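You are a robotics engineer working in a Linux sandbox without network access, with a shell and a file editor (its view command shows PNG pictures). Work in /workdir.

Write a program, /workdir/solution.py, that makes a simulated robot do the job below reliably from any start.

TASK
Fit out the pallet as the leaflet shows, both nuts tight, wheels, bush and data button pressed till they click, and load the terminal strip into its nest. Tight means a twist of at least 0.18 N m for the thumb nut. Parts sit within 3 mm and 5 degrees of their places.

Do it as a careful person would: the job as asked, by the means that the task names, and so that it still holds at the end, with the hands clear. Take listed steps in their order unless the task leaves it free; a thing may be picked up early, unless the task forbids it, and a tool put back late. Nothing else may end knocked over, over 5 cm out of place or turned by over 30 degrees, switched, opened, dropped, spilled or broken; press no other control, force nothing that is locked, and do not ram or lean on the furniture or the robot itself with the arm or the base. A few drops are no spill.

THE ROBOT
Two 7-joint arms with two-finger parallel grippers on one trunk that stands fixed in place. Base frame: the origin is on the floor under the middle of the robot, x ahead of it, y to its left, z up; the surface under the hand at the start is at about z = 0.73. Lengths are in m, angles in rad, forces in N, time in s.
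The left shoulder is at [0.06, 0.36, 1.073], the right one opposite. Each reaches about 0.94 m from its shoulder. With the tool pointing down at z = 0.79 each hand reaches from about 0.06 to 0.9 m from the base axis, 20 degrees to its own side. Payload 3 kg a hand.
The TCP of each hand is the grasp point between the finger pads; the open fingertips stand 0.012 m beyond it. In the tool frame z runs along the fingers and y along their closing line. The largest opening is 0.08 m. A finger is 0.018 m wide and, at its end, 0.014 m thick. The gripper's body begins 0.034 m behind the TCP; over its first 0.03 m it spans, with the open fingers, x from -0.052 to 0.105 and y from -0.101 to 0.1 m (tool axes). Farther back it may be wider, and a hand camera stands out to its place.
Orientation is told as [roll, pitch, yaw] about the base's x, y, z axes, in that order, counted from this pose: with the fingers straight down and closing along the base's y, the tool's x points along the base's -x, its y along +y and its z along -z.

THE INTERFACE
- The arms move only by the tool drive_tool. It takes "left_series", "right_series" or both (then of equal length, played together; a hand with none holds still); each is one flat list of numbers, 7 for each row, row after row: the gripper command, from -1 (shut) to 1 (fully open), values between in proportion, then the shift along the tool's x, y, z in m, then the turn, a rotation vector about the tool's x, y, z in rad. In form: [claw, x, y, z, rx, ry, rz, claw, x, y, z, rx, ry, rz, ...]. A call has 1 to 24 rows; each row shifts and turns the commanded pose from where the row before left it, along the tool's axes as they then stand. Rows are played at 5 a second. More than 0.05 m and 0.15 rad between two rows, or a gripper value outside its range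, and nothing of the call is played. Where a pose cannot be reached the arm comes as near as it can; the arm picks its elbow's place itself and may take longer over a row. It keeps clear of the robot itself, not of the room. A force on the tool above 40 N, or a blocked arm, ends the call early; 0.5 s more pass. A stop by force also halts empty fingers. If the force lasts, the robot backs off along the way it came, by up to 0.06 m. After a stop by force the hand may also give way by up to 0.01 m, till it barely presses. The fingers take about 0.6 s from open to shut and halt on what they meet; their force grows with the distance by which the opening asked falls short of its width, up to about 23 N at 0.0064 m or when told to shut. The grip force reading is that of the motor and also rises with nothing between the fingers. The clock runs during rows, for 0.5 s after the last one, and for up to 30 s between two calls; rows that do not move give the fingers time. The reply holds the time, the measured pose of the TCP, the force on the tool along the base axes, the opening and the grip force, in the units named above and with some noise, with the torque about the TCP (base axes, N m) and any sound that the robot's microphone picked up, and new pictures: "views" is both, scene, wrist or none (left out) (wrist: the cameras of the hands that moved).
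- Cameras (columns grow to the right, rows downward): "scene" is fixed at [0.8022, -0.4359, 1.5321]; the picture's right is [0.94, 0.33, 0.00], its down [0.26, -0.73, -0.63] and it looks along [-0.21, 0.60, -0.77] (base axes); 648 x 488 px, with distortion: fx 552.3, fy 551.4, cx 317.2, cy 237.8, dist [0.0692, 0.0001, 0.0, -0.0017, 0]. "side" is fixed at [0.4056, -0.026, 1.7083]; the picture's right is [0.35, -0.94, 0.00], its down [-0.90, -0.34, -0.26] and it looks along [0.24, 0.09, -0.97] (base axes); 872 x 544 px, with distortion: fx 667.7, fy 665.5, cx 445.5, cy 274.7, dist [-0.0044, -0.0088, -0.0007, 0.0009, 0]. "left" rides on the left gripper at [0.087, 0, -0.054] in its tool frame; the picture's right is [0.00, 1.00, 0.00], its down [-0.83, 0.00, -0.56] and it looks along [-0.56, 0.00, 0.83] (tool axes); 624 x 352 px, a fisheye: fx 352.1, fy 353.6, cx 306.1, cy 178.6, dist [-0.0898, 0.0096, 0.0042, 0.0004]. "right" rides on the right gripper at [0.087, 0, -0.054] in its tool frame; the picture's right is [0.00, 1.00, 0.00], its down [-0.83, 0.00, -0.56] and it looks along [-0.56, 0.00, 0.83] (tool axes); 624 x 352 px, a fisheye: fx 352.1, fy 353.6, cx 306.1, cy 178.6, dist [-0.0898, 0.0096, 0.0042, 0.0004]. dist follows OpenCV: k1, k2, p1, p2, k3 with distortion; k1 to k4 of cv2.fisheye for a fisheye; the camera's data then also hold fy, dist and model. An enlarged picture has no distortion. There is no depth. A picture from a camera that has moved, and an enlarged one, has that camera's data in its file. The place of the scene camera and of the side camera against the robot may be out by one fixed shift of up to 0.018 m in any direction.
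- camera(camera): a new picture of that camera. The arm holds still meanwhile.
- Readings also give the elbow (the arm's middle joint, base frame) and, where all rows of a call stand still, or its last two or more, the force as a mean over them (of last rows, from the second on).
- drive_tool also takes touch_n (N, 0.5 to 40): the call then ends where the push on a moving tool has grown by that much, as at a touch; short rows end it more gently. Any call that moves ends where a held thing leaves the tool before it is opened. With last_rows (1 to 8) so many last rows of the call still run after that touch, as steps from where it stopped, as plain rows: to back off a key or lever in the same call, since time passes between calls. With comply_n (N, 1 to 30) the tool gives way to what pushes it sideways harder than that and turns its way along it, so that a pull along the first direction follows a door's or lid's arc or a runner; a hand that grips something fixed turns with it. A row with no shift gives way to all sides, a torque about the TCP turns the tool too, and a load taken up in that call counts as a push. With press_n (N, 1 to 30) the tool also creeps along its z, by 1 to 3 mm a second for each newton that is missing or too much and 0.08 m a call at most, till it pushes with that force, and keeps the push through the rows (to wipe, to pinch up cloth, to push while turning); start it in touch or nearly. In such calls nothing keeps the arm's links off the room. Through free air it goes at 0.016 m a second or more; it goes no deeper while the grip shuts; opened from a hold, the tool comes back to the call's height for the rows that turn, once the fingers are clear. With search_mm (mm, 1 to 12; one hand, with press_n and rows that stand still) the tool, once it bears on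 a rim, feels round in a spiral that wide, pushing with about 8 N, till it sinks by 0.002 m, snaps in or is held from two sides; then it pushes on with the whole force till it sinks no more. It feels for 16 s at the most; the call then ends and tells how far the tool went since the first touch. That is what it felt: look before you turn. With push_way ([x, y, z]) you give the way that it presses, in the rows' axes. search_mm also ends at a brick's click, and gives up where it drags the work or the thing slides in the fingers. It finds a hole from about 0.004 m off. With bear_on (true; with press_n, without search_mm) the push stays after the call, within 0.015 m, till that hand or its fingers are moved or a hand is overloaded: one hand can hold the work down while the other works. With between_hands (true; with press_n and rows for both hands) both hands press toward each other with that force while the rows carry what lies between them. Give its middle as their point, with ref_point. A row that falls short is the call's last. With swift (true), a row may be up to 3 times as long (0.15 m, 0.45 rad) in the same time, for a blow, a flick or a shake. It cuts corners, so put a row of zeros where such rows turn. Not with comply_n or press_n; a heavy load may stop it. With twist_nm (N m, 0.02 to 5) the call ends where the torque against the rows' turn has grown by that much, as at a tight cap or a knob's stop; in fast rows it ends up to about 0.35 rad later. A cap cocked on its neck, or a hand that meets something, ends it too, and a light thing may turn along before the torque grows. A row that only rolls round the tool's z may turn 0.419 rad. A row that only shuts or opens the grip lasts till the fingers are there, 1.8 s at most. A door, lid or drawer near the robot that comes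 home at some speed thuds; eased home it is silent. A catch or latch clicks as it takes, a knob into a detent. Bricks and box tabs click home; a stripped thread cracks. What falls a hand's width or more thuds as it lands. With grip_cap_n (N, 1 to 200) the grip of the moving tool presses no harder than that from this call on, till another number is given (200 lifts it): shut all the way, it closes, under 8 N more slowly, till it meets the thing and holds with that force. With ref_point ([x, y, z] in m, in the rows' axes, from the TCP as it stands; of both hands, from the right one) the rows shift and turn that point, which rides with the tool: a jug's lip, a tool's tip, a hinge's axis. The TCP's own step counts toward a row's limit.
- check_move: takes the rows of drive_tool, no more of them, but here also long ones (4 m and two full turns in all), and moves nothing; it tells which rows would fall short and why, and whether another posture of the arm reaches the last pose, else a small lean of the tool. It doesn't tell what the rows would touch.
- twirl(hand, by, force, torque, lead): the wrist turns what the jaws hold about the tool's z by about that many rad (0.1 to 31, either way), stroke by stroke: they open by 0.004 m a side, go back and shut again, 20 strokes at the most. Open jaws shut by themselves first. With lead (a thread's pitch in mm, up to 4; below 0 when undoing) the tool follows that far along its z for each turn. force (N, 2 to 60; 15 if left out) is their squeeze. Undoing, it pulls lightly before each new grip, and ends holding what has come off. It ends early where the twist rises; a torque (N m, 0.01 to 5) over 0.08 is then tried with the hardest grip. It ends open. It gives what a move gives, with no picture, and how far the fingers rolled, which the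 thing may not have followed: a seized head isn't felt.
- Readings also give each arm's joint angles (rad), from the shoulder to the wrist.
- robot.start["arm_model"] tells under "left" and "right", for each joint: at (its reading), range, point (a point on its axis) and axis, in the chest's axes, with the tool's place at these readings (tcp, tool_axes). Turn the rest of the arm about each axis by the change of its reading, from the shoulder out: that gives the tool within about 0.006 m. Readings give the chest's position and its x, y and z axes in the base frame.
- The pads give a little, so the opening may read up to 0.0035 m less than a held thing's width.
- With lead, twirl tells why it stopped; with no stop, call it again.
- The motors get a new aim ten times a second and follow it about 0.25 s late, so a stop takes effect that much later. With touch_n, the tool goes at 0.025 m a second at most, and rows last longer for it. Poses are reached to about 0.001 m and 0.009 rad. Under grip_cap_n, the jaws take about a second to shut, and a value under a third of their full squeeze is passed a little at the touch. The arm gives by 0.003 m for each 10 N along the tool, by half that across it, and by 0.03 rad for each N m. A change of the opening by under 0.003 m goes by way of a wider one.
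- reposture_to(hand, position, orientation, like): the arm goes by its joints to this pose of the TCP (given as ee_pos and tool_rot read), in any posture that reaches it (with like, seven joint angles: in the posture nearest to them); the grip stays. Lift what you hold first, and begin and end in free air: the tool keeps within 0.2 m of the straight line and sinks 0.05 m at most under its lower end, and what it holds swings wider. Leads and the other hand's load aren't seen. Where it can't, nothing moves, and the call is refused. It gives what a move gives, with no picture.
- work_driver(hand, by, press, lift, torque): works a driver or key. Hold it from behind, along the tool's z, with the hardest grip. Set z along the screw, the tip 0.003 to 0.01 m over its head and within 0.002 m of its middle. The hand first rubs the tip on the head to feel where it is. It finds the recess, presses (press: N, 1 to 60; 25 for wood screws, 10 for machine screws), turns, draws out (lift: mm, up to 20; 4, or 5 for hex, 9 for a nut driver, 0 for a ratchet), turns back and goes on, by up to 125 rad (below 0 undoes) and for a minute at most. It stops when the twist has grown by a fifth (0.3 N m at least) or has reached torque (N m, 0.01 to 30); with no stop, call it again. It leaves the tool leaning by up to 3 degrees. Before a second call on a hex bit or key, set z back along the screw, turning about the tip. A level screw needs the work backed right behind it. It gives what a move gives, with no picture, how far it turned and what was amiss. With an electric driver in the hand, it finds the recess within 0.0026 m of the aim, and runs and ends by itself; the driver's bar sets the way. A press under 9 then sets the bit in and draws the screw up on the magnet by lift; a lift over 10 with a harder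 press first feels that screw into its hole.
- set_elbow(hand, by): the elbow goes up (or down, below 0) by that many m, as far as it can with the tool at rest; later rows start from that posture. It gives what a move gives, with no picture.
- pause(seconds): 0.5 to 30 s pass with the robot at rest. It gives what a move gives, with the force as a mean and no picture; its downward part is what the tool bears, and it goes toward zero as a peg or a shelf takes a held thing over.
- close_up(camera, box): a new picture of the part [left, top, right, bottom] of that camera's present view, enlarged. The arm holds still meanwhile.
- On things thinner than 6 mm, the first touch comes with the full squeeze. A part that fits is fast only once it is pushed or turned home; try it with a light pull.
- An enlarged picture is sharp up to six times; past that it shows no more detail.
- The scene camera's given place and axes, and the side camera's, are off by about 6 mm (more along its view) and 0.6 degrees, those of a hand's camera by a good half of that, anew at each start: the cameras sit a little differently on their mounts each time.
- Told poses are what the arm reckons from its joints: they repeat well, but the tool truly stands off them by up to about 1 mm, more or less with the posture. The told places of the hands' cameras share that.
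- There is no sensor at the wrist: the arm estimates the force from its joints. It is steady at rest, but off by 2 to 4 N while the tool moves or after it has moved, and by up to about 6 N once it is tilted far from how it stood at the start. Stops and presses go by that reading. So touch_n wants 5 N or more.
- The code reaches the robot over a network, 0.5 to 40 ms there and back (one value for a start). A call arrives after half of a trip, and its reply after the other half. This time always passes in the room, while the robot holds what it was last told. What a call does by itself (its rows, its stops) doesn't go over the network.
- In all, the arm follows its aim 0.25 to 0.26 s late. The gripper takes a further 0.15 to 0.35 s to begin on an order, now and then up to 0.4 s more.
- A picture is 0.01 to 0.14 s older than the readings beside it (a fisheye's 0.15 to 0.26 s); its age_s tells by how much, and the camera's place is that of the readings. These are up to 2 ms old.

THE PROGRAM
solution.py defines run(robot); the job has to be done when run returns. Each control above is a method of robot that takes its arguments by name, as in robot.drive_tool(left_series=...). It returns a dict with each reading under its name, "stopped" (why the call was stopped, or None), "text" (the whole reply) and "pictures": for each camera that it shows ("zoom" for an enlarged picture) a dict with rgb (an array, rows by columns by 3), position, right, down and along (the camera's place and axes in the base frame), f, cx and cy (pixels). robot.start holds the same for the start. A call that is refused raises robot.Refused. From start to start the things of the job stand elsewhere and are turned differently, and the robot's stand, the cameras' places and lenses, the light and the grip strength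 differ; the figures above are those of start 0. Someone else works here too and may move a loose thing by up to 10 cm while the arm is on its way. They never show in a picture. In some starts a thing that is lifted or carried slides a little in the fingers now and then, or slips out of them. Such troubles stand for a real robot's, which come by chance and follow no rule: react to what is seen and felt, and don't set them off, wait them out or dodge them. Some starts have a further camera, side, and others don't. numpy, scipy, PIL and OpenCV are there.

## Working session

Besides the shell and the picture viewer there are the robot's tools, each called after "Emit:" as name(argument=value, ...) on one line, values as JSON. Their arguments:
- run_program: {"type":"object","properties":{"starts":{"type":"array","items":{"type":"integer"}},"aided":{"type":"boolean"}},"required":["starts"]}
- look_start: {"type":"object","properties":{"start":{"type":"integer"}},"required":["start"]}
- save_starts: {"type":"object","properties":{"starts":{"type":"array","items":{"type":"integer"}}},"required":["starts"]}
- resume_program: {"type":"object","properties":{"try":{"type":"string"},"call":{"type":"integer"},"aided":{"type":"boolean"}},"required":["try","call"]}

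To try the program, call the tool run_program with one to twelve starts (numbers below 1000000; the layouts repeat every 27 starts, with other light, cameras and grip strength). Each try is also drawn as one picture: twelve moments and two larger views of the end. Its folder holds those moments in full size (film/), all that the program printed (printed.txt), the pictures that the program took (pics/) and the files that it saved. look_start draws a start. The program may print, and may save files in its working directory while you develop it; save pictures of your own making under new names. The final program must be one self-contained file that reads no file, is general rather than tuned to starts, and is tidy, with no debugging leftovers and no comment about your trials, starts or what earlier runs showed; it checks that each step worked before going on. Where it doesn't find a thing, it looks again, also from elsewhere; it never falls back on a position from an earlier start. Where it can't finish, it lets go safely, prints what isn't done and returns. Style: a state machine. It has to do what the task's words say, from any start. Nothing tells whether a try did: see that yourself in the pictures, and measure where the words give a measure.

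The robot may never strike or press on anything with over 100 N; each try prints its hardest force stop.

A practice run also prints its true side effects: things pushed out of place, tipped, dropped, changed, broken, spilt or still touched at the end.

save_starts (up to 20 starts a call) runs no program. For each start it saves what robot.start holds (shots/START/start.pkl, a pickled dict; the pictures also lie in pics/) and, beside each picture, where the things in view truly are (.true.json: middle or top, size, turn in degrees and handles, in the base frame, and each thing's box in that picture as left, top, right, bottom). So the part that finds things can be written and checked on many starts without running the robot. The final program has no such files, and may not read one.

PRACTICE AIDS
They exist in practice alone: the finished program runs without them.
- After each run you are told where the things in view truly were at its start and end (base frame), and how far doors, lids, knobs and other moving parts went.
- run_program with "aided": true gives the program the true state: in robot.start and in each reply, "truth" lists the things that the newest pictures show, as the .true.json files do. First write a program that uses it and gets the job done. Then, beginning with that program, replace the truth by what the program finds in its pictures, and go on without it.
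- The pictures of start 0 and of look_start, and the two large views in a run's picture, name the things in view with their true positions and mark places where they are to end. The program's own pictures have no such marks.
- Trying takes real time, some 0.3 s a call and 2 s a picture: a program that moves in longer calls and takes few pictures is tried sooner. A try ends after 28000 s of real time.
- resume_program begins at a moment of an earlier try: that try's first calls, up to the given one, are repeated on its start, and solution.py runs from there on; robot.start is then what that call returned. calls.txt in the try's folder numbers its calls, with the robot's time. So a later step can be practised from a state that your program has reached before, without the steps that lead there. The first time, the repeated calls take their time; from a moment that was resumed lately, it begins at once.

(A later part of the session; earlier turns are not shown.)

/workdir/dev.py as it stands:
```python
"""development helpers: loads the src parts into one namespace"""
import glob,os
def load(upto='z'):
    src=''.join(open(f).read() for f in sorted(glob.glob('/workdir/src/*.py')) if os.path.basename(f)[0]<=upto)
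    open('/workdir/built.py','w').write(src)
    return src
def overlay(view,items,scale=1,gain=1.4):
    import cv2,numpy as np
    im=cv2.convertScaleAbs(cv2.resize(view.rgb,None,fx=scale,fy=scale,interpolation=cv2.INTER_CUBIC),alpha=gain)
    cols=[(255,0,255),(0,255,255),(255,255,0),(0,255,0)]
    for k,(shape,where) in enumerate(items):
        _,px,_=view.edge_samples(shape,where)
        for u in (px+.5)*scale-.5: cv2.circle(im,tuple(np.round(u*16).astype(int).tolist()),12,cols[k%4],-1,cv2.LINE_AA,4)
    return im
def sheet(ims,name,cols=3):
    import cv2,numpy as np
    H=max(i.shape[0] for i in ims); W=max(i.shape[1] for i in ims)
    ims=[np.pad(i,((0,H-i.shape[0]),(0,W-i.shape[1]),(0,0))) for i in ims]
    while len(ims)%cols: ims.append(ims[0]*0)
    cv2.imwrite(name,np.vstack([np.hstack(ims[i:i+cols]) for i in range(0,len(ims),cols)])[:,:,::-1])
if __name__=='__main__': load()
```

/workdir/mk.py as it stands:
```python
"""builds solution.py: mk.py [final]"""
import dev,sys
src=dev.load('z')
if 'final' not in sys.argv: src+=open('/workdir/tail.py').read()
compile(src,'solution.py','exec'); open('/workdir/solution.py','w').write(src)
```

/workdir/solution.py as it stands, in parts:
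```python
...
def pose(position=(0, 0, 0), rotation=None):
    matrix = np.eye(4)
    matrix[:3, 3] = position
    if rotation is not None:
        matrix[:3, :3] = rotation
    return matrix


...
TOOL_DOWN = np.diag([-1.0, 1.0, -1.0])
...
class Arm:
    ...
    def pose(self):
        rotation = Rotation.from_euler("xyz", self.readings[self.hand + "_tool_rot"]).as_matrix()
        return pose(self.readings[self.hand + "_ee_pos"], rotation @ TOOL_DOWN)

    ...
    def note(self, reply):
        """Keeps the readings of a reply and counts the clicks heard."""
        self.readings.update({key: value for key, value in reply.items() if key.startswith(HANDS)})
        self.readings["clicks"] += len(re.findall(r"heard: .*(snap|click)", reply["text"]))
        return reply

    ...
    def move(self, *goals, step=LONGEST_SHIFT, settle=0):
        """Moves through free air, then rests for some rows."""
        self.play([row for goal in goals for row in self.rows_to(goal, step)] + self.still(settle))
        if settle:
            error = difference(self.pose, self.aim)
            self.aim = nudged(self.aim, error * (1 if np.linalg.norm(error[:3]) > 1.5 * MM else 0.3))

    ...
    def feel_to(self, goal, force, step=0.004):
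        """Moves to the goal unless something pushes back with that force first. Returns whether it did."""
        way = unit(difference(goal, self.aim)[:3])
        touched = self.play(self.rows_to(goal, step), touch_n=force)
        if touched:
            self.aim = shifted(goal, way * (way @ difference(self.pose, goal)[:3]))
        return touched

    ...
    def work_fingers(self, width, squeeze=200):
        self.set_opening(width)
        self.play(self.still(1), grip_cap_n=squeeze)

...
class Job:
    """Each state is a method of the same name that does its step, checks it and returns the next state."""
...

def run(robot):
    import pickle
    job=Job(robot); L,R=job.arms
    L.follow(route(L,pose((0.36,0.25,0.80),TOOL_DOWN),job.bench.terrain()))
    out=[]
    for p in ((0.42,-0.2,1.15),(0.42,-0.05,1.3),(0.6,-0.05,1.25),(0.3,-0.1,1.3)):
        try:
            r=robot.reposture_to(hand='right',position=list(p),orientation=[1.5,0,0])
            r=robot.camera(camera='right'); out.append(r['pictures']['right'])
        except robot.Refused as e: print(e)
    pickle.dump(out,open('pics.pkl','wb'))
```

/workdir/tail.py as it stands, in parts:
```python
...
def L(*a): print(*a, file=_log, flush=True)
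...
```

```bash
cd /workdir && python - <<'E'
import pickle,numpy as np,json,glob
np.set_printoptions(precision=3,suppress=True,linewidth=200)
M=pickle.load(open('shots/20/start.pkl','rb'))['arm_model']
for h in M:
    for k,v in M[h].items(): print(h,k,np.array(v).tolist())
for s in range(27):
    for f in glob.glob(f'shots/{s}/pics/*.true.json'):
        T=json.load(open(f)); T=T if isinstance(T,list) else T.get('things',T)
        b=[t for t in T if 'pallet kit' in t['name']]
        if b: print(s,b[0]['middle'][:2],end='; '); break
E
python mk.py final && python - <<'E'
s=open('/workdir/solution.py').read()
s=s[:s.index('def run(robot):')]+'''
def run(robot):
    job=Job(robot); L,R=job.arms
    R.move(pose((0.42,-0.45,1.08),TOOL_DOWN))
    L.note(robot.reposture_to(hand='left',position=[0.5,0.3,1.0],orientation=[1.5708,0,0])); L.aim=L.pose
    print(L.readings['left_elbow'],L.readings['left_joint angles'] if 'left_joint angles' in L.readings else list(L.readings))
    L.work_fingers(0)
    rot=L.aim[:3,:3]
    for x,z in ((0.6,1.0),(0.5,1.0),(0.44,1.0),(0.42,1.0),(0.40,1.0),(0.38,1.0),(0.36,1.0),(0.34,1.0)):
        try:
            L.move(pose((x,0.42,z),rot),settle=2)
            t=L.feel_to(pose((x,0.66,z),rot),7)
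            print(x,z,t,L.pose[:3,3]+L.pose[:3,2]*0.012,L.readings['left_elbow'])
            L.move(pose((x,0.42,z),rot))
            if x==0.5: robot.camera(camera='left')
        except Exception as e: print(e)
'''
open('/workdir/solution.py','w').write(s)
E
```

```text
left at [0.1693, -0.18919, 0.10071, 2.3719, 0.02321, 0.95784, 0.25621]
left range [[-2.86234, 2.86234], [-1.72788, 1.72788], [-2.86234, 2.86234], [0.10472, 3.03687], [-2.86234, 2.86234], [-0.57596, 3.12414], [-3.64774, 2.07694]]
left point [[0.06, 0.36, 0.0], [0.06, 0.36, 0.0], [0.0014, 0.37, 0.3104], [0.0795, 0.3483, 0.3258], [0.4289, 0.2553, 0.1724], [0.4289, 0.2553, 0.1724], [0.5141, 0.2331, 0.0654]]
left axis [[0.0, 0.0, -1.0], [0.1684, 0.9857, 0.0], [0.1854, -0.0317, -0.9822], [0.2649, 0.9641, 0.0189], [-0.7917, 0.2062, 0.5751], [0.2521, 0.9677, -0.0001], [-0.0001, 0.0001, 1.0]]
left slides [False, False, False, False, False, False, False]
left tcp [0.5141, 0.2331, -0.0346]
left tool_axes [[-1.0, -0.0015, -0.0001], [-0.0015, 1.0, -0.0001], [0.0001, -0.0001, -1.0]]
right at [0.16127, -0.10228, 0.09512, 2.21325, 0.01134, 1.03009, 0.25028]
right range [[-2.86234, 2.86234], [-1.72788, 1.72788], [-2.86234, 2.86234], [0.10472, 3.03687], [-2.86234, 2.86234], [-0.57596, 3.12414], [-3.64774, 2.07694]]
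right point [[0.06, -0.36, 0.0], [0.06, -0.36, 0.0], [0.0282, -0.3652, 0.3144], [0.1076, -0.3443, 0.3227], [0.4674, -0.2514, 0.1958], [0.4674, -0.2514, 0.1958], [0.5527, -0.2297, 0.0888]]
right axis [[0.0, 0.0, 1.0], [-0.1605, 0.987, 0.0], [-0.1007, -0.0164, 0.9948], [-0.2531, 0.9674, -0.0097], [0.8307, 0.2122, -0.5148], [-0.2475, 0.9689, 0.0], [-0.0001, -0.0001, -1.0]]
right slides [False, False, False, False, False, False, False]
right tcp [0.5527, -0.2297, -0.0112]
right tool_axes [[-1.0, 0.0001, 0.0001], [0.0001, 1.0, -0.0001], [-0.0001, -0.0001, -1.0]]Traceback (most recent call last):
  File "<stdin>", line 10, in <module>
KeyError: 'middle'
```

Emit:
run_program(starts=[20])

```text
start 20: the program ran to its end; ended at 84 s after 36 calls; force stops 0; side effects: none; picture: runs/029_start20/film.png
truly, at the start (base frame, m): steel dowel middle [0.68, 0.145, 0.758], turned -90.0 degrees; steel dowel middle [0.745, 0.145, 0.758], turned -90.0 degrees; nest block middle [0.83, 0.215, 0.748], turned -90.0 degrees; sensor flag middle [0.75, -0.13, 0.757], turned -90.0 degrees; terminal strip middle [0.781, -0.308, 0.747], turned -41.0 degrees; corner wheel middle [0.903, 0.364, 0.736], turned -173.0 degrees; corner wheel middle [0.657, 0.098, 0.746], turned 170.0 degrees; corner wheel middle [0.632, 0.183, 0.746], turned 66.0 degrees; corner wheel middle [0.684, 0.044, 0.746], turned -169.0 degrees; thumb nut middle [0.594, 0.074, 0.738], turned 58.0 degrees; thumb nut middle [0.769, -0.181, 0.747], turned 47.0 degrees; index bush middle [0.673, -0.349, 0.739], turned 152.0 degrees; data button middle [0.602, -0.227, 0.74], turned 151.0 degrees; blue hose plug middle [0.732, -0.424, 0.747], turned -112.0 degrees; red hose plug middle [0.777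, -0.424, 0.747], turned -112.0 degrees; pallet kit board middle [0.75, 0.01, 0.741], turned -90.0 degrees
truly, at the end (base frame, m): steel dowel middle [0.68, 0.145, 0.758], turned -90.0 degrees; steel dowel middle [0.745, 0.145, 0.758], turned -90.0 degrees; nest block middle [0.83, 0.215, 0.748], turned -90.0 degrees; sensor flag middle [0.75, -0.13, 0.757], turned -90.0 degrees; terminal strip middle [0.781, -0.308, 0.747], turned -41.0 degrees; corner wheel middle [0.903, 0.364, 0.736], turned -173.0 degrees; corner wheel middle [0.657, 0.098, 0.746], turned 170.0 degrees; corner wheel middle [0.632, 0.183, 0.746], turned 66.0 degrees; corner wheel middle [0.684, 0.044, 0.746], turned -169.0 degrees; thumb nut middle [0.594, 0.074, 0.738], turned 58.0 degrees; thumb nut middle [0.769, -0.181, 0.747], turned 47.0 degrees; index bush middle [0.673, -0.349, 0.739], turned 152.0 degrees; data button middle [0.602, -0.227, 0.74], turned 151.0 degrees
[0.185, 0.213, 1.3359] [1.077, 0.398, -0.51, 2.182, -0.969, 1.766, 0.963]
0.6 1.0 True [0.60057594 0.55019996 1.00067844] [0.2509, 0.2621, 1.3189]
0.5 1.0 True [0.50067591 0.55019996 1.00047844] [0.193, 0.303, 1.3661]
0.44 1.0 True [0.44017591 0.54979996 1.00017844] [0.1552, 0.3399, 1.3849]
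0.42 1.0 True [0.42017591 0.55009996 0.99997844] [0.142, 0.353, 1.389]
0.4 1.0 True [0.39987611 0.55009996 0.99997844] [0.1279, 0.3641, 1.393]
0.38 1.0 True [0.37987611 0.53929996 1.00007844] [0.114, 0.3699, 1.395]
0.36 1.0 True [0.35926394 0.54989993 0.99997844] [0.0969, 0.3808, 1.397]
0.34 1.0 True [0.34017591 0.54979996 1.00017844] [0.0798, 0.388, 1.3979]
```

```bash
cd /workdir && cat runs/029_start20/printed.txt
```

```text
[0.185, 0.213, 1.3359] [1.077, 0.398, -0.51, 2.182, -0.969, 1.766, 0.963]
0.6 1.0 True [0.60057594 0.55019996 1.00067844] [0.2509, 0.2621, 1.3189]
0.5 1.0 True [0.50067591 0.55019996 1.00047844] [0.193, 0.303, 1.3661]
0.44 1.0 True [0.44017591 0.54979996 1.00017844] [0.1552, 0.3399, 1.3849]
0.42 1.0 True [0.42017591 0.55009996 0.99997844] [0.142, 0.353, 1.389]
0.4 1.0 True [0.39987611 0.55009996 0.99997844] [0.1279, 0.3641, 1.393]
0.38 1.0 True [0.37987611 0.53929996 1.00007844] [0.114, 0.3699, 1.395]
0.36 1.0 True [0.35926394 0.54989993 0.99997844] [0.0969, 0.3808, 1.397]
0.34 1.0 True [0.34017591 0.54979996 1.00017844] [0.0798, 0.388, 1.3979]
```

```bash
cd /workdir && grep -n "fingers_slip\|TIGHTEN\|measure_pallet\|measure_seated: thumb" runs/026_start23/log.txt | cut -c1-170 | sed -n 10,75p; grep -h fingers_slip runs/026_start{13,15,16,18,21,22,24,25}/log.txt | cut -c1-170
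```

```text
143:  p52 measure_seated: thumb nut 0.97 [ 0.4 -0.2 -1.2] [-0.8 -0.2  0. ]
145:[177 p52] 243s cpu 22 TIGHTEN
146:  p53 measure_pallet: [759.   11.8 757. ] tilt 0.0 yaw -0.3 0.83
148:  p53 fingers_slip: False 24.8/0.02 24.8/0.17 24.8/0.29 25.1/0.12 25.1/0.16 24.8/-0.16 24.8/-0.26 24.8/0.15 24.8/0.27 gf 28.4
149:  p53 fingers_slip: False 24.8/-0.04 24.8/0.11 24.8/0.19 25.1/0.21 25.1/0.07 25.1/0.04 24.8/-0.17 24.8/0.17 24.8/0.11 gf 26.7
150:  p53 fingers_slip: False 25.1/0.06 24.8/-0.09 24.8/0.05 24.8/0.14 25.1/0.13 25.1/0.12 25.1/-0.16 24.8/-0.02 24.8/0.23 gf 25.6
151:  p53 fingers_slip: False 25.1/-0.04 24.8/-0.09 24.8/0.15 24.8/0.14 25.1/0.12 25.1/0.14 25.1/0.05 24.8/-0.06 24.8/0.02 gf 25.6
152:  p53 fingers_slip: False 25.1/-0.01 24.8/-0.18 24.8/0.14 24.8/0.10 25.1/0.23 25.1/0.18 25.1/0.11 24.8/-0.05 24.8/0.01 gf 24.1
153:  p53 fingers_slip: False 25.1/0.07 24.8/-0.20 24.8/0.09 24.8/0.14 25.1/0.16 25.1/0.13 25.1/-0.05 24.8/-0.01 24.8/-0.02 gf 24.7
154:  p53 fingers_slip: False 25.1/-0.03 24.8/-0.05 24.8/0.04 24.8/0.04 25.1/0.24 25.1/0.11 25.1/0.13 24.8/0.07 24.8/0.08 gf 24.8
155:  p53 fingers_slip: False 25.1/0.15 24.8/0.07 24.8/0.09 24.8/0.11 25.1/0.10 25.1/0.17 25.1/0.10 25.1/-0.12 24.8/-0.26 gf 24.4
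159:  p54 measure_pallet: [758.8  12.  756.9] tilt 0.0 yaw -1.2 0.89
163:  p54 measure_seated: thumb nut 0.89 [-0.4  0.2  0. ] [ 0.  -0.5  0. ]
186:[319 p67] 455s cpu 35 TIGHTEN
187:  p68 measure_pallet: [758.1  12.4 757. ] tilt 0.0 yaw -1.1 0.85
189:  p68 fingers_slip: False 25.1/-0.04 25.1/0.02 24.8/-0.03 24.8/0.11 25.1/0.07 25.1/0.14 25.1/0.06 25.1/-0.01 24.8/-0.01 gf 25.1
190:  p68 fingers_slip: False 25.1/0.03 25.1/-0.21 24.8/0.01 24.8/0.31 24.8/0.08 25.1/0.15 25.1/0.03 25.1/0.01 24.8/-0.03 gf 25.3
191:  p68 fingers_slip: False 25.1/-0.03 25.1/0.16 24.8/-0.01 24.8/0.10 24.8/0.05 25.1/0.17 25.1/0.11 25.1/0.19 24.8/0.06 gf 25.3
192:  p68 fingers_slip: False 25.1/0.04 25.1/0.11 24.8/-0.08 24.8/0.11 24.8/0.06 25.1/0.18 25.1/0.15 25.1/-0.05 24.8/0.00 gf 26.4
193:  p68 fingers_slip: False 25.1/0.07 25.1/0.08 24.8/0.01 24.8/0.13 24.8/0.19 25.1/0.19 25.1/0.13 25.1/-0.04 24.8/-0.12 gf 25.5
194:  p68 fingers_slip: False 25.1/0.12 25.1/0.07 24.8/-0.11 24.8/0.05 24.8/0.25 25.1/0.07 25.1/0.29 25.1/0.07 24.8/-0.03 gf 26.9
195:  p68 fingers_slip: False 25.1/0.26 25.1/0.07 24.8/-0.04 24.8/-0.01 24.8/0.12 25.1/0.21 25.1/0.08 25.1/0.16 25.1/0.05 gf 24.0
196:  p68 fingers_slip: False 25.1/0.16 25.1/0.03 24.8/-0.08 24.8/-0.03 24.8/0.30 25.1/0.15 25.1/0.13 25.1/0.22 25.1/-0.05 gf 26.5
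197:  p68 fingers_slip: False 25.1/0.07 25.1/0.20 25.1/-0.01 24.8/-0.08 24.8/0.21 24.8/0.14 25.1/0.17 25.1/0.14 25.1/-0.07 gf 26.9
198:  p68 fingers_slip: False 25.1/0.29 25.1/0.14 25.1/-0.04 24.8/-0.03 24.8/0.24 24.8/0.14 25.1/0.19 25.1/0.07 25.1/-0.05 gf 26.6
199:  p68 fingers_slip: False 25.1/0.11 25.1/0.17 25.1/0.09 24.8/-0.07 24.8/0.30 24.8/0.18 25.1/0.24 25.1/0.10 25.1/-0.01 gf 27.8
200:  p68 fingers_slip: False 25.1/0.18 25.1/0.07 25.1/0.07 24.8/-0.09 24.8/0.15 24.8/0.24 25.1/0.23 25.1/0.13 25.1/-0.02 gf 27.2
201:  p68 fingers_slip: False 25.1/0.09 25.1/0.11 25.1/0.13 24.8/0.09 24.8/0.07 24.8/0.15 25.1/0.11 25.1/0.01 25.1/0.01 gf 27.6
202:  p68 fingers_slip: False 25.1/0.17 25.1/0.24 25.1/0.04 24.8/0.05 24.8/0.01 24.8/0.38 25.1/0.07 25.1/0.20 25.1/0.07 gf 27.8
203:  p68 fingers_slip: False 24.8/0.23 25.1/0.07 25.1/0.22 25.1/-0.07 24.8/-0.02 24.8/0.27 24.8/0.25 25.1/0.15 25.1/0.04 gf 28.7
204:  p68 fingers_slip: False 24.8/0.29 25.1/0.11 25.1/0.10 25.1/-0.04 24.8/-0.05 24.8/0.16 24.8/0.08 25.1/0.16 25.1/0.03 gf 28.0
205:  p68 fingers_slip: False 24.8/0.14 25.1/0.25 25.1/0.19 25.1/0.00 24.8/-0.08 24.8/0.25 24.8/0.25 25.1/0.00 25.1/0.20 gf 28.4
206:  p68 fingers_slip: False 24.8/0.14 25.1/0.24 25.1/0.27 25.1/0.05 24.8/-0.12 24.8/0.21 24.8/0.32 25.1/0.10 25.1/0.15 gf 28.9
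207:  p68 fingers_slip: False 24.8/0.05 25.1/0.18 25.1/0.22 25.1/0.14 24.8/-0.02 24.8/0.22 24.8/0.15 25.1/0.15 25.1/0.08 gf 28.9
208:  p68 fingers_slip: False 24.8/0.32 25.1/0.17 25.1/0.17 25.1/0.02 24.8/-0.06 24.8/0.05 24.8/0.25 25.1/0.08 25.1/0.05 gf 28.8
212:  p69 measure_pallet: [757.4  13.4 756.7] tilt 0.1 yaw -3.8 0.90
216:  p69 measure_seated: thumb nut 0.88 [-0.1  0.1 -0.3] [-0.1 -1.   0. ]
238:[571 p82] 754s cpu 45 TIGHTEN
239:  p83 measure_pallet: [756.7  13.9 757.2] tilt 0.0 yaw -3.7 0.84
241:  p83 fingers_slip: False 24.8/0.29 25.1/0.20 25.1/0.13 25.1/0.13 25.1/-0.14 24.8/0.00 24.8/0.18 24.8/0.18 25.1/0.11 gf 29.4
242:  p83 fingers_slip: False 24.8/0.11 25.1/0.23 25.1/0.08 25.1/0.03 25.1/-0.01 24.8/0.03 24.8/0.13 25.1/0.17 25.1/0.20 gf 28.4
243:  p83 fingers_slip: False 24.8/0.15 24.8/0.28 25.1/0.10 25.1/0.05 25.1/0.11 24.8/-0.13 24.8/0.24 24.8/0.07 25.1/0.10 gf 28.2
244:  p83 fingers_slip: False 24.8/0.09 24.8/0.24 25.1/0.11 25.1/0.13 25.1/0.05 24.8/0.01 24.8/0.13 24.8/0.15 25.1/0.13 gf 28.9
245:  p83 fingers_slip: False 24.8/0.17 24.8/0.19 25.1/-0.02 25.1/0.06 25.1/0.08 24.8/-0.21 24.8/0.11 24.8/0.16 25.1/0.00 gf 27.1
246:  p83 fingers_slip: False 24.8/0.18 24.8/0.43 25.1/0.18 25.1/0.17 25.1/-0.03 24.8/-0.09 24.8/0.11 24.8/0.29 25.1/0.19 gf 28.1
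247:  p83 fingers_slip: False 24.8/0.07 24.8/0.14 25.1/0.15 25.1/0.06 25.1/0.06 24.8/-0.14 24.8/0.08 24.8/0.21 25.1/0.05 gf 27.9
248:  p83 fingers_slip: False 24.8/0.07 24.8/0.25 25.1/0.12 25.1/0.11 25.1/0.18 24.8/0.10 24.8/0.12 24.8/0.17 25.1/0.15 gf 27.9
249:  p83 fingers_slip: False 24.8/0.13 24.8/0.20 25.1/0.14 25.1/0.19 25.1/0.06 24.8/0.08 24.8/0.07 24.8/0.28 25.1/0.26 gf 27.3
250:  p83 fingers_slip: False 24.8/0.15 24.8/0.21 25.1/0.15 25.1/0.20 25.1/0.11 24.8/-0.07 24.8/-0.01 24.8/0.22 25.1/0.04 gf 27.5
251:  p83 fingers_slip: False 24.8/-0.03 24.8/0.10 25.1/0.31 25.1/0.04 25.1/0.12 24.8/0.00 24.8/-0.05 24.8/0.17 25.1/0.27 gf 27.7
252:  p83 fingers_slip: False 24.8/0.03 24.8/0.26 25.1/0.14 25.1/0.06 25.1/0.15 25.1/0.03 24.8/-0.16 24.8/0.11 25.1/0.20 gf 26.0
253:  p83 fingers_slip: False 24.8/-0.06 24.8/0.11 25.1/0.19 25.1/0.20 25.1/0.18 25.1/0.03 24.8/-0.08 24.8/0.38 25.1/0.16 gf 26.3
254:  p83 fingers_slip: False 24.8/-0.06 24.8/0.23 25.1/0.17 25.1/-0.05 25.1/0.16 25.1/0.00 24.8/-0.12 24.8/0.27 25.1/0.02 gf 27.5
255:  p83 fingers_slip: False 24.8/-0.18 24.8/0.07 24.8/0.18 25.1/0.14 25.1/0.18 25.1/0.17 24.8/0.09 24.8/0.20 24.8/0.11 gf 26.2
256:  p83 fingers_slip: True 24.8/-0.02 24.8/0.21 24.8/0.16 25.1/0.09 25.4/0.13 25.1/0.09 24.8/-0.11 24.8/0.11 24.8/0.08 gf 25.7
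257:  p84 measure_pallet: [756.4  14.9 757.1] tilt 0.0 yaw -5.5 0.86
258:  p84 measure_seated: thumb nut 0.93 [ 0.4  0.2 -0.8] [-0.4 -1.  -0. ]
271:  p88 measure_pallet: [757.9  13.5 757.9] tilt 0.0 yaw -4.9 0.78
276:  p89 measure_pallet: [757.7  13.5 757.5] tilt 0.0 yaw -5.0 0.80
277:  p89 measure_seated: thumb nut 0.97 [ 0.6  0.4 -0.5] [ 0.9 -0.5  0. ]
279:[776 p89] 1005s cpu 47 TIGHTEN
282:  p90 measure_pallet: [757.3  13.4 757.3] tilt 0.0 yaw -4.9 0.72
284:  p90 fingers_slip: False 24.8/-0.03 24.8/0.15 24.8/0.37 25.1/0.28 25.1/0.04 25.1/0.01 24.8/0.06 24.8/0.14 24.8/-0.13 gf 27.3
285:  p90 fingers_slip: False 25.1/-0.03 24.8/-0.12 24.8/0.05 24.8/0.16 25.1/0.17 25.1/-0.01 25.1/-0.06 24.8/-0.12 24.8/0.12 gf 25.5
286:  p90 fingers_slip: False 25.1/-0.16 24.8/-0.19 24.8/0.20 24.8/0.25 25.1/0.13 25.1/0.02 25.1/-0.07 24.8/-0.14 24.8/0.25 gf 24.3
287:  p90 fingers_slip: False 25.1/-0.11 24.8/-0.14 24.8/0.20 24.8/0.24 25.1/0.22 25.1/0.11 25.1/0.12 24.8/0.04 24.8/0.10 gf 24.4
  p42 fingers_slip: False 24.6/0.34 25.0/0.36 25.0/0.26 25.0/0.25 25.0/0.17 24.6/0.18 24.6/0.36 25.0/0.49 25.0/0.20 gf 30.1
  p42 fingers_slip: True 24.6/0.31 25.0/0.46 25.0/0.34 25.4/0.32 25.0/0.22 25.0/0.24 24.6/0.34 24.6/0.48 25.0/0.33 gf 29.9
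  p49 fingers_slip: False 24.6/0.27 25.0/0.41 25.0/0.24 25.0/0.26 25.0/0.24 25.0/0.09 24.6/0.40 25.0/0.40 25.0/0.30 gf 30.0
  p49 fingers_slip: False 24.6/0.14 24.6/0.38 25.0/0.40 25.0/0.37 25.0/0.26 25.0/0.19 24.6/0.21 24.6/0.33 25.0/0.37 gf 30.2
  p49 fingers_slip: True 24.6/0.03 24.6/0.34 25.0/0.23 25.0/0.13 25.4/0.16 25.0/0.13 24.6/0.02 24.6/0.36 25.0/0.40 gf 29.7
  p42 fingers_slip: True 24.7/-0.21 24.7/0.02 25.0/0.08 25.2/0.05 25.2/0.00 25.2/0.03 24.7/-0.39 24.7/-0.04 25.0/0.02 gf 26.0
  p48 fingers_slip: True 25.2/0.13 25.2/0.17 25.2/0.09 24.7/0.06 24.7/0.18 25.0/0.17 25.2/0.13 25.2/0.18 25.2/0.15 gf 25.8
  p44 fingers_slip: True 25.0/0.25 25.0/0.17 25.3/0.14 25.0/0.02 24.8/0.03 24.8/0.24 25.0/0.24 25.0/0.13 25.3/0.20 gf 26.2
  p50 fingers_slip: True 25.0/0.19 25.3/0.16 25.3/0.15 25.0/-0.01 24.8/0.03 24.8/0.29 25.0/0.28 25.3/0.19 25.3/0.07 gf 26.8
  p49 fingers_slip: True 24.7/-0.12 24.7/0.20 25.2/0.23 25.2/0.25 25.2/0.15 25.2/0.09 24.7/0.02 24.7/0.28 25.2/0.09 gf 22.8
  p55 fingers_slip: True 25.4/0.03 25.2/-0.08 25.0/-0.07 24.7/0.04 25.0/0.13 25.2/0.15 25.2/0.04 25.2/0.04 25.0/-0.10 gf 23.2
  p48 fingers_slip: True 25.2/0.23 25.1/0.08 24.9/-0.01 24.6/0.13 24.6/0.30 25.1/0.28 25.2/0.20 25.2/0.20 24.9/0.01 gf 25.9
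  p54 fingers_slip: True 24.9/0.03 24.6/0.18 24.8/0.36 25.1/0.39 25.2/0.33 25.2/0.11 24.9/0.04 24.6/0.09 24.6/0.36 gf 23.7
  p67 fingers_slip: True 25.0/0.14 25.3/0.11 25.0/-0.10 25.0/-0.12 24.6/0.06 25.0/0.17 25.0/0.18 25.3/0.02 25.0/0.06 gf 27.9
  p73 fingers_slip: True 25.0/0.32 25.3/0.05 25.0/0.12 25.0/0.13 24.6/0.20 25.0/0.26 25.0/0.20 25.3/0.00 gf 28.4
  p45 fingers_slip: True 25.1/0.15 24.6/-0.13 24.6/0.15 24.8/0.30 25.1/0.17 25.1/0.13 25.1/0.14 24.6/-0.08 24.6/0.18 gf 29.9
  p54 fingers_slip: True 25.2/0.15 25.1/0.04 24.8/0.07 24.6/0.25 24.8/0.35 25.1/0.37 25.1/0.29 25.1/0.10 24.8/0.04 gf 29.8
  p52 fingers_slip: True 24.7/0.06 24.7/0.22 24.8/0.06 25.2/0.23 25.2/0.07 25.0/-0.04 24.7/-0.10 24.7/0.19 24.8/0.21 gf 24.8
  p58 fingers_slip: True 25.2/0.04 24.7/0.07 24.7/0.30 25.0/0.24 25.2/0.15 25.2/0.01 25.2/0.07 24.8/0.02 24.7/0.15 gf 23.2
```

```bash
cd /workdir && cat mock.py ed.py mk.py; sed -n 1,187p src/f_finding.py
```

```text
"""a crude stand-in for the robot, with perception replaced by the truth: tests the flow of the state machine"""
import sys,pickle,time
exec(open('t11.py').read().split("if __name__")[0].replace("dev.load('g')","dev.load('z')"))
import random
class Refused(Exception): pass
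class Mock:
    Refused=Refused
    def __init__(s,n,trouble=0):
        s.start=pickle.load(open(f'shots/{n}/start.pkl','rb')); s.arms,s.world,_,_=setup(n); s.t=0; s.n=0; s.trouble=trouble; s.rng=random.Random(n)
        s.pose={a.hand:a.pose for a in s.arms}; s.open={h:.08 for h in HANDS}; s.turned=0; s.job=None; s.minspare=1; s.held={}
    def reply(s,stopped=None,text=''):
        r={'stopped':stopped,'text':text,'time_s':s.t}
        for h in HANDS:
            r[h+'_ee_pos']=s.pose[h][:3,3].tolist(); r[h+'_tool_rot']=Rotation.from_matrix(s.pose[h][:3,:3]@TOOL_DOWN).as_euler('xyz').tolist(); r[h+'_opening']=s.open[h]; r[h+'_elbow']=[0.06,0.36*(1 if h=='left' else -1),1.39]
        return r
    def drive_tool(s,**kw):
        s.n+=1; stopped=None; text=''; state=s.job.now
        for a in s.arms:
            h=a.hand
            if h+'_series' not in kw: continue
            rows=np.array(kw[h+'_series']).reshape(-1,7); assert 1<=len(rows)<=24; s.t+=.5+.2*len(rows)
            for r in rows:
                assert np.linalg.norm(r[1:4])<=.05 and (np.linalg.norm(r[4:])<=.15 or (abs(r[6])<=.419 and r[4]==r[5]==0)),(state,r)
                s.pose[h]=s.pose[h]@pose(r[1:4],turn(r[4:])); sp,roll,_=a.posture(s.pose[h][None])
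                if sp[0]<.004 or not a.roll_range[0]+.1<roll[0]<a.roll_range[1]-.1: print('   reach',state,h,s.pose[h][:3,3]*1e3,sp*1e3,roll/DEG)
                w=(r[0]+1)*.04
                if w<.001 and s.open[h]>w:
                    if state=='grasp' and h not in s.held:
                        m=s.job.move; s.open[h]=m.grip.width*MM-.001; p=min(s.world.loose,key=lambda p:distance(p.pose,m.part.pose)); s.held[h]=(p,inverse(m.grip.tool)); s.world.loose.remove(p)
                    elif state=='tighten': s.open[h]=.025
                    elif state=='pull_pallet': s.open[h]=.0078
                elif w>.001:
                    s.open[h]=w
                    if h in s.held:
                        p,rel=s.held.pop(h); p.pose=righted(p.kind,levelled(s.pose[h]@rel))
                        if state!='insert': s.world.loose.append(p)
            if 'touch_n' in kw and state in('insert','set_down'):
                m=s.job.move; z=(m.target@inverse(s.job.held))[2,3]
                if s.rng.random()<s.trouble and state=='insert': z+=m.part.kind.travel*MM
                elif m.part.kind.clicks and s.rng.random()>s.trouble: text='heard: snap'
                s.pose[h][2,3]=z; stopped='as much as was asked'
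            if state=='tighten' and len(rows)==1 and rows[0][6]: s.open[h]=.0247+.0007*s.rng.random()
            if state=='press' and 'touch_n' in kw and s.rng.random()<.5: text='heard: snap'
            if h in s.held and state=='carry' and s.rng.random()<s.trouble:
                s.world.loose.append(s.held.pop(h)[0]); s.open[h]=0; stopped='a held thing left'
        return s.reply(stopped,text)
class FakeView:
    screens=[]
def test(n,trouble):
    m=Mock(n,trouble); w=m.world; g=globals(); R=m.rng
    Arm.overview=lambda s:FakeView(); Arm.close_up=lambda s,*a:FakeView()
    g.update(find_board=lambda v:w.board,find_pallet=lambda v,b:m.job.bench.pallet if m.job.bench.pallet is not None else w.pallet,find_leaflet=lambda v,b:w.leaflet,fit=lambda sh,st,*a,**k:(st,1),calibrate=lambda v,s,p:(np.eye(4),p),agreement=lambda *a:1,
      search_holders=lambda *a:None,search_table=lambda a,b,*r,**k:[b.enter(Part(p.kind,p.pose.copy())) for p in w.loose],look_again=lambda a,b,p:Part(p.kind,p.pose,float(R.random()>trouble/2)),measure_pallet=lambda *a:FakeView(),
      measure_held=lambda a,k,h:h if R.random()>trouble/2 else None,measure_seated=lambda v,b,s:Part(s.kind,s.on(b.pallet)))
    job=m.job=Job(m)
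    for st in State:
        if st is not State.END:
            def mk(name,f):
                def h(): job.now=name; return f()
                return h
            setattr(job,st.name.lower(),mk(st.name.lower(),getattr(job,st.name.lower())))
    t0=time.time(); job.run(); print(n,f'sim {m.t:.0f}s calls {m.n} cpu {time.time()-t0:.0f}s',flush=True)
if __name__=='__main__':
    for n in [int(a) for a in sys.argv[2:]] or range(27): test(n,float(sys.argv[1]))
def sub(f,a,b,n=1):
    f='/workdir/'+f; s=open(f).read(); assert a in s,(f,a); open(f,'w').write(s.replace(a,b) if n==0 else s.replace(a,b,n))
def cut(f,a,b,new):
    """replace from the start of a up to the start of b (None: the end)"""
    f='/workdir/'+f; s=open(f).read(); i=s.index(a); j=len(s) if b is None else s.index(b,i+1); open(f,'w').write(s[:i]+new+s[j:])
"""builds solution.py: mk.py [final]"""
import dev,sys
src=dev.load('z')
if 'final' not in sys.argv: src+=open('/workdir/tail.py').read()
compile(src,'solution.py','exec'); open('/workdir/solution.py','w').write(src)


# ---------------------------------------------------------------- finding things

# Log brightness, log red/green and log blue/green, each less that of the kit's green board.
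PALETTE = {"board": (0, 0, 0), "table": (0.25, 0.15, 0.13), "grey": (0.45, 0.26, 0.05),
           "black": (-0.6, 0.18, 0.25), "yellow": (0.1, 0.44, -0.55), "orange": (0.1, 0.8, -0.3),
           "red": (0, 0.9, 0.12), "blue": (0.1, -0.03, 0.36)}
BOARD_TONE = np.float32([4.45, -0.25, -0.03])
RECOGNISED = 0.55


def colours_of(tone):
    """For each name of the palette, where that is the nearest colour."""
    apart = [(((tone - np.float32(entry)) * np.float32([0.22, 1, 1])) ** 2).sum(-1) for entry in PALETTE.values()]
    nearest = np.argmin(apart, 0)
    return {name: nearest == index for index, name in enumerate(PALETTE)}


class Plan:
    """A picture redrawn on a level as seen from straight above, and sorted into colours."""

    def __init__(self, view, middle, half, cell, board_tone=None):
        self.view, self.cell = view, cell
        self.corner = middle - np.array([*half, 0])
        counts = (2 * np.array(half) / cell).astype(int)
        self.points = self.point(np.stack(np.indices(counts), -1))
        pixels = view.project(self.points.reshape(-1, 3)).reshape(*counts, 2).astype(np.float32)
        self.open = ((pixels > 1) & (pixels < view.size - 2)).all(-1)
        for shape, where in view.screens:
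            self.cover(shape, where, 10 * MM)
        red, green, blue = cv2.split(cv2.remap(view.log, pixels, None, cv2.INTER_LINEAR))
        tone = np.stack([(red + green + blue) / 3, red - green, blue - green], -1)
        if board_tone is None:
            on_board = colours_of(tone - BOARD_TONE)["board"] & self.open
            board_tone = np.median(tone[on_board], 0) if on_board.sum() > 2000 else BOARD_TONE
        self.board_tone = board_tone
        self.colours = colours_of(tone - board_tone)
        light = np.clip((tone[..., 0] - board_tone[0]) * self.open * 100 + 100, 0, 255).astype(np.uint8)
        around = cv2.medianBlur(light, 2 * round(30 * MM / cell) + 1)
        self.colours["white"] = self.colours["grey"] & (light > around.astype(int) + 12)

    def point(self, cells):
        return self.corner + np.concatenate([cells, np.zeros_like(cells[..., :1])], -1) * self.cell

    def disc(self, radius):
        return cv2.getStructuringElement(cv2.MORPH_ELLIPSE, (2 * round(radius / self.cell) + 1,) * 2)

    def outline(self, shape, where, margin=0.0):
        """Where a thing appears on the plan."""
        mask, eye = np.zeros(self.points.shape[:2], np.uint8), self.view.eye
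        for hull in shape.hulls():
            rays = unit(apply(where, hull) - eye)
            points = eye + rays * (self.corner[2] - eye[2]) / np.minimum(rays[:, 2:], -0.05)
            cells = ((points - self.corner)[:, 1::-1] / self.cell).round().astype(np.int32)
            cv2.fillConvexPoly(mask, cv2.convexHull(cells), 1)
        return cv2.dilate(mask, self.disc(margin)) > 0

    def cover(self, shape, where, margin=3 * MM):
        """Leaves a known thing out of all further search."""
        self.open &= ~self.outline(shape, where, margin)

    def rectangle(self, mask):
        """The level pose, long side along y, and the size of the largest patch."""
        count, labels, stats, _ = cv2.connectedComponentsWithStats(mask.astype(np.uint8))
        if count < 2:
            return None, np.zeros(2)
        label = 1 + stats[1:, cv2.CC_STAT_AREA].argmax()
        middle, size, angle = cv2.minAreaRect(np.argwhere(labels == label).astype(np.float32))
        yaw = wrap(2 * (angle + 90 * (size[0] > size[1])) * DEG) / 2
        return pose(self.point(np.array(middle)), about_z(yaw)), np.sort(size) * self.cell

    def best_spot(self, kind):
        """The level pose where the plan looks most like that kind of part, or None."""
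        mask = (self.colours[kind.colour] & self.open).astype(np.uint8)
        if kind.spins == ROUND:
            radius = kind.width * MM / 2
            inner, outer, hole = self.disc(0.8 * radius), self.disc(1.5 * radius), self.disc(0.4 * radius)
            inner, rim, hole = (np.pad(part, (len(outer) - len(part)) // 2) for part in (inner, self.disc(1.15 * radius), hole))
            kernel = (inner - hole) / (inner - hole).sum() - (outer - rim) / (outer - rim).sum() * 0.8
            share = cv2.GaussianBlur(cv2.filter2D(mask.astype(np.float32), -1, kernel), (0, 0), 1.5 * MM / self.cell)
            return pose(self.points.reshape(-1, 3)[share.argmax()]) if share.max() > 0.42 else None
        mask = cv2.morphologyEx(mask, cv2.MORPH_CLOSE, self.disc(4 * MM))
        return self.rectangle(cv2.morphologyEx(mask, cv2.MORPH_OPEN, self.disc(max(kind.width, 10) * MM / 3)))[0]


def find_board(view):
    plan = Plan(view, np.array([0.75, 0.05, BOARD_TOP]), (0.3, 0.6), 2 * MM)
    green = cv2.morphologyEx((plan.colours["board"] & plan.open).astype(np.uint8), cv2.MORPH_OPEN, plan.disc(3 * MM))
    where, size = plan.rectangle(green)
    if np.abs(size - 2 * MM * np.array(BOARD_HALF)).max() > 25 * MM:
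        return None
    return fit(BOARD, where, [view], (15, 15, 0.1, 0.05, 0.05, 2), (12, 8, 5, 3))[0]


def find_pallet(view, board):
    """The pallet as a grey plate or, with parts on it, as the large patch that is not the board."""
    plan = Plan(view, raised(board, PLATE_THICKNESS * MM)[:3, 3], (0.2, 0.33), 2 * MM)
    for mask in (plan.colours["grey"], ~plan.colours["board"]):
        mask = (mask & plan.open & plan.outline(BOARD_SLAB, board)).astype(np.uint8)
        mask = cv2.morphologyEx(mask, cv2.MORPH_CLOSE, plan.disc(2 * MM))
        where, size = plan.rectangle(cv2.morphologyEx(mask, cv2.MORPH_OPEN, plan.disc(20 * MM)))
        if np.abs(size - 2 * MM * np.array(PLATE_HALF)).max() < 20 * MM:
            return fit(PALLET, where, [view], (10, 10, 0.1, 0.05, 0.05, 4), (10, 6, 4, 2.5))[0]
    return None


def find_leaflet(views, board):
    """The leaflet behind the board: first along the board's edge by its white, then by its outline."""
    behind = board @ pose((BOARD_HALF[0] * MM + 8 * MM, 0, -BOARD_THICKNESS * MM))
    votes = 0
    for view in views:
        plan = Plan(view, apply(behind, [0.03, 0, 0.035]), (0.008, 0.4), 2 * MM, Plan(
            view, board[:3, 3], (0.12, 0.3), 3 * MM).board_tone)
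        votes = votes + ((1.0 * ~(plan.colours["table"] | plan.colours["board"]) - 0.5) * plan.open).sum(0)
    best = np.convolve(votes, np.ones(LEAFLET_HALF_WIDTH + 1), "same").argmax()
    start = shifted(behind, [0, plan.points[0, best, 1] - behind[1, 3], 0])
    return fit(LEAFLET, start, views, (8, 10, 0.1, 0.05, 0.05, 1.5), (12, 8, 5, 3))[0]


def postures(kind, heading):
    """The ways that a part may lie, the likeliest first. heading is its long side's turn."""
    if kind.spins == ROUND:
        rings = ((0, 1), (20, 8), (38, 10), (56, 12), (90, 18), (180, 1))
        return [about_z(2 * math.pi * index / count) @ about_x(tilt * DEG)
                for tilt, count in rings for index in range(count)]
    if kind is FLAG:
        return [about_z(heading + yaw * DEG) @ about_y(tilt * DEG)
                for tilt, yaws in ((0, (0, 90)), (90, range(0, 180, 15))) for yaw in yaws]
    tilts = (np.eye(3), about_x(8 * DEG), about_x(-8 * DEG), about_y(15 * DEG), about_y(-15 * DEG),
             about_y(90 * DEG), about_y(180 * DEG))
    return [about_z(heading + yaw) @ tilt for tilt in tilts for yaw in (0, math.pi)]


def righted(kind, where):
    """The same pose, told with the part's z up where both ends are alike and a round part's x level."""
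    if kind.reversible and where[2, 2] < 0:
        where = where @ pose(rotation=about_x(math.pi))
    if kind.spins != ROUND:
        return where
    axis = where[:3, 2]
    bearing = math.atan2(axis[0], -axis[1]) if abs(axis[2]) < 0.9999 else 0.0
    return pose(where[:3, 3], about_z(bearing) @ about_x(angle_between(axis, UP)))


def levelled(where):
    """The nearest pose that has one of its axes upright."""
    axis = where[:3, np.abs(where[2, :3]).argmax()]
    return pose(where[:3, 3], swing(axis, UP * np.sign(axis[2])) @ where[:3, :3])


def lowered(shape, where, view, ground):
    """The pose, moved along the line of sight till the part lies on the ground."""
    sight = (where[:3, 3] - view.eye) / (where[2, 3] - view.eye[2])
    shifts = np.outer(np.arange(TABLE_TOP, PLATE_TOP + 0.06, MM) - where[2, 3], sight)
    gaps = ground.gap(apply(where, shape.skin) + shifts[:, None], -3)
    first = np.argmax(gaps > 0)
    return shifted(where, shifts[first] - sight * min(gaps[first], MM))


def settle(kind, where, view, ground):
    """Refines the pose of a loose part, which lies level if it nearly does. Returns it and its agreement."""
    shape, reaches = kind.shape, (1.5, 1, 0.6, 0.4)
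    where, score = fit(shape, where, [view], (3, 3, 1.5, 10, 10, 10), reaches, prior=lowered(shape, where, view, ground))
    on_flat = np.ptp(ground.under(apply(where, shape.skin), 2)) < 2 * MM
    if np.linalg.norm(difference(levelled(where), where)[3:]) < (25 if on_flat else 10) * DEG:
        level = lowered(shape, levelled(where), view, ground)
        level, level_score = fit(shape, level, [view], (3, 3, 0.4, 0.1, 0.1, 10), reaches)
        if level_score > score - (0.12 if on_flat else 0.05):
            where, score = level, level_score
    return righted(kind, where), score


def identify(kind, spot, view, ground):
    """How a part lies that the view shows near the spot: its pose and agreement."""
    def merit(guess):
        where, score = guess
        return (score - 0.3) * math.sqrt(len(view.edge_samples(shape, where)[0])) * (1 + 0.08 * where[2, 2])

    shape, guesses = kind.shape, []
    for rotation in postures(kind, yaw_of(spot)):
        where = lowered(shape, pose(spot[:3, 3], rotation), view, ground)
        where = lowered(shape, view.best_shift(shape, where, 9 * MM), view, ground)
        reaches = (3, 2, 1, 0.6) if kind.width >= 30 else (1.5, 1, 0.6)
        guesses.append(fit(shape, where, [view], (4, 4, 1.5, 8, 8, 8), reaches))
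    likeliest = sorted(guesses, key=merit, reverse=True)[:5]
    return max((settle(kind, where, view, ground) for where, _ in likeliest), key=merit)
```

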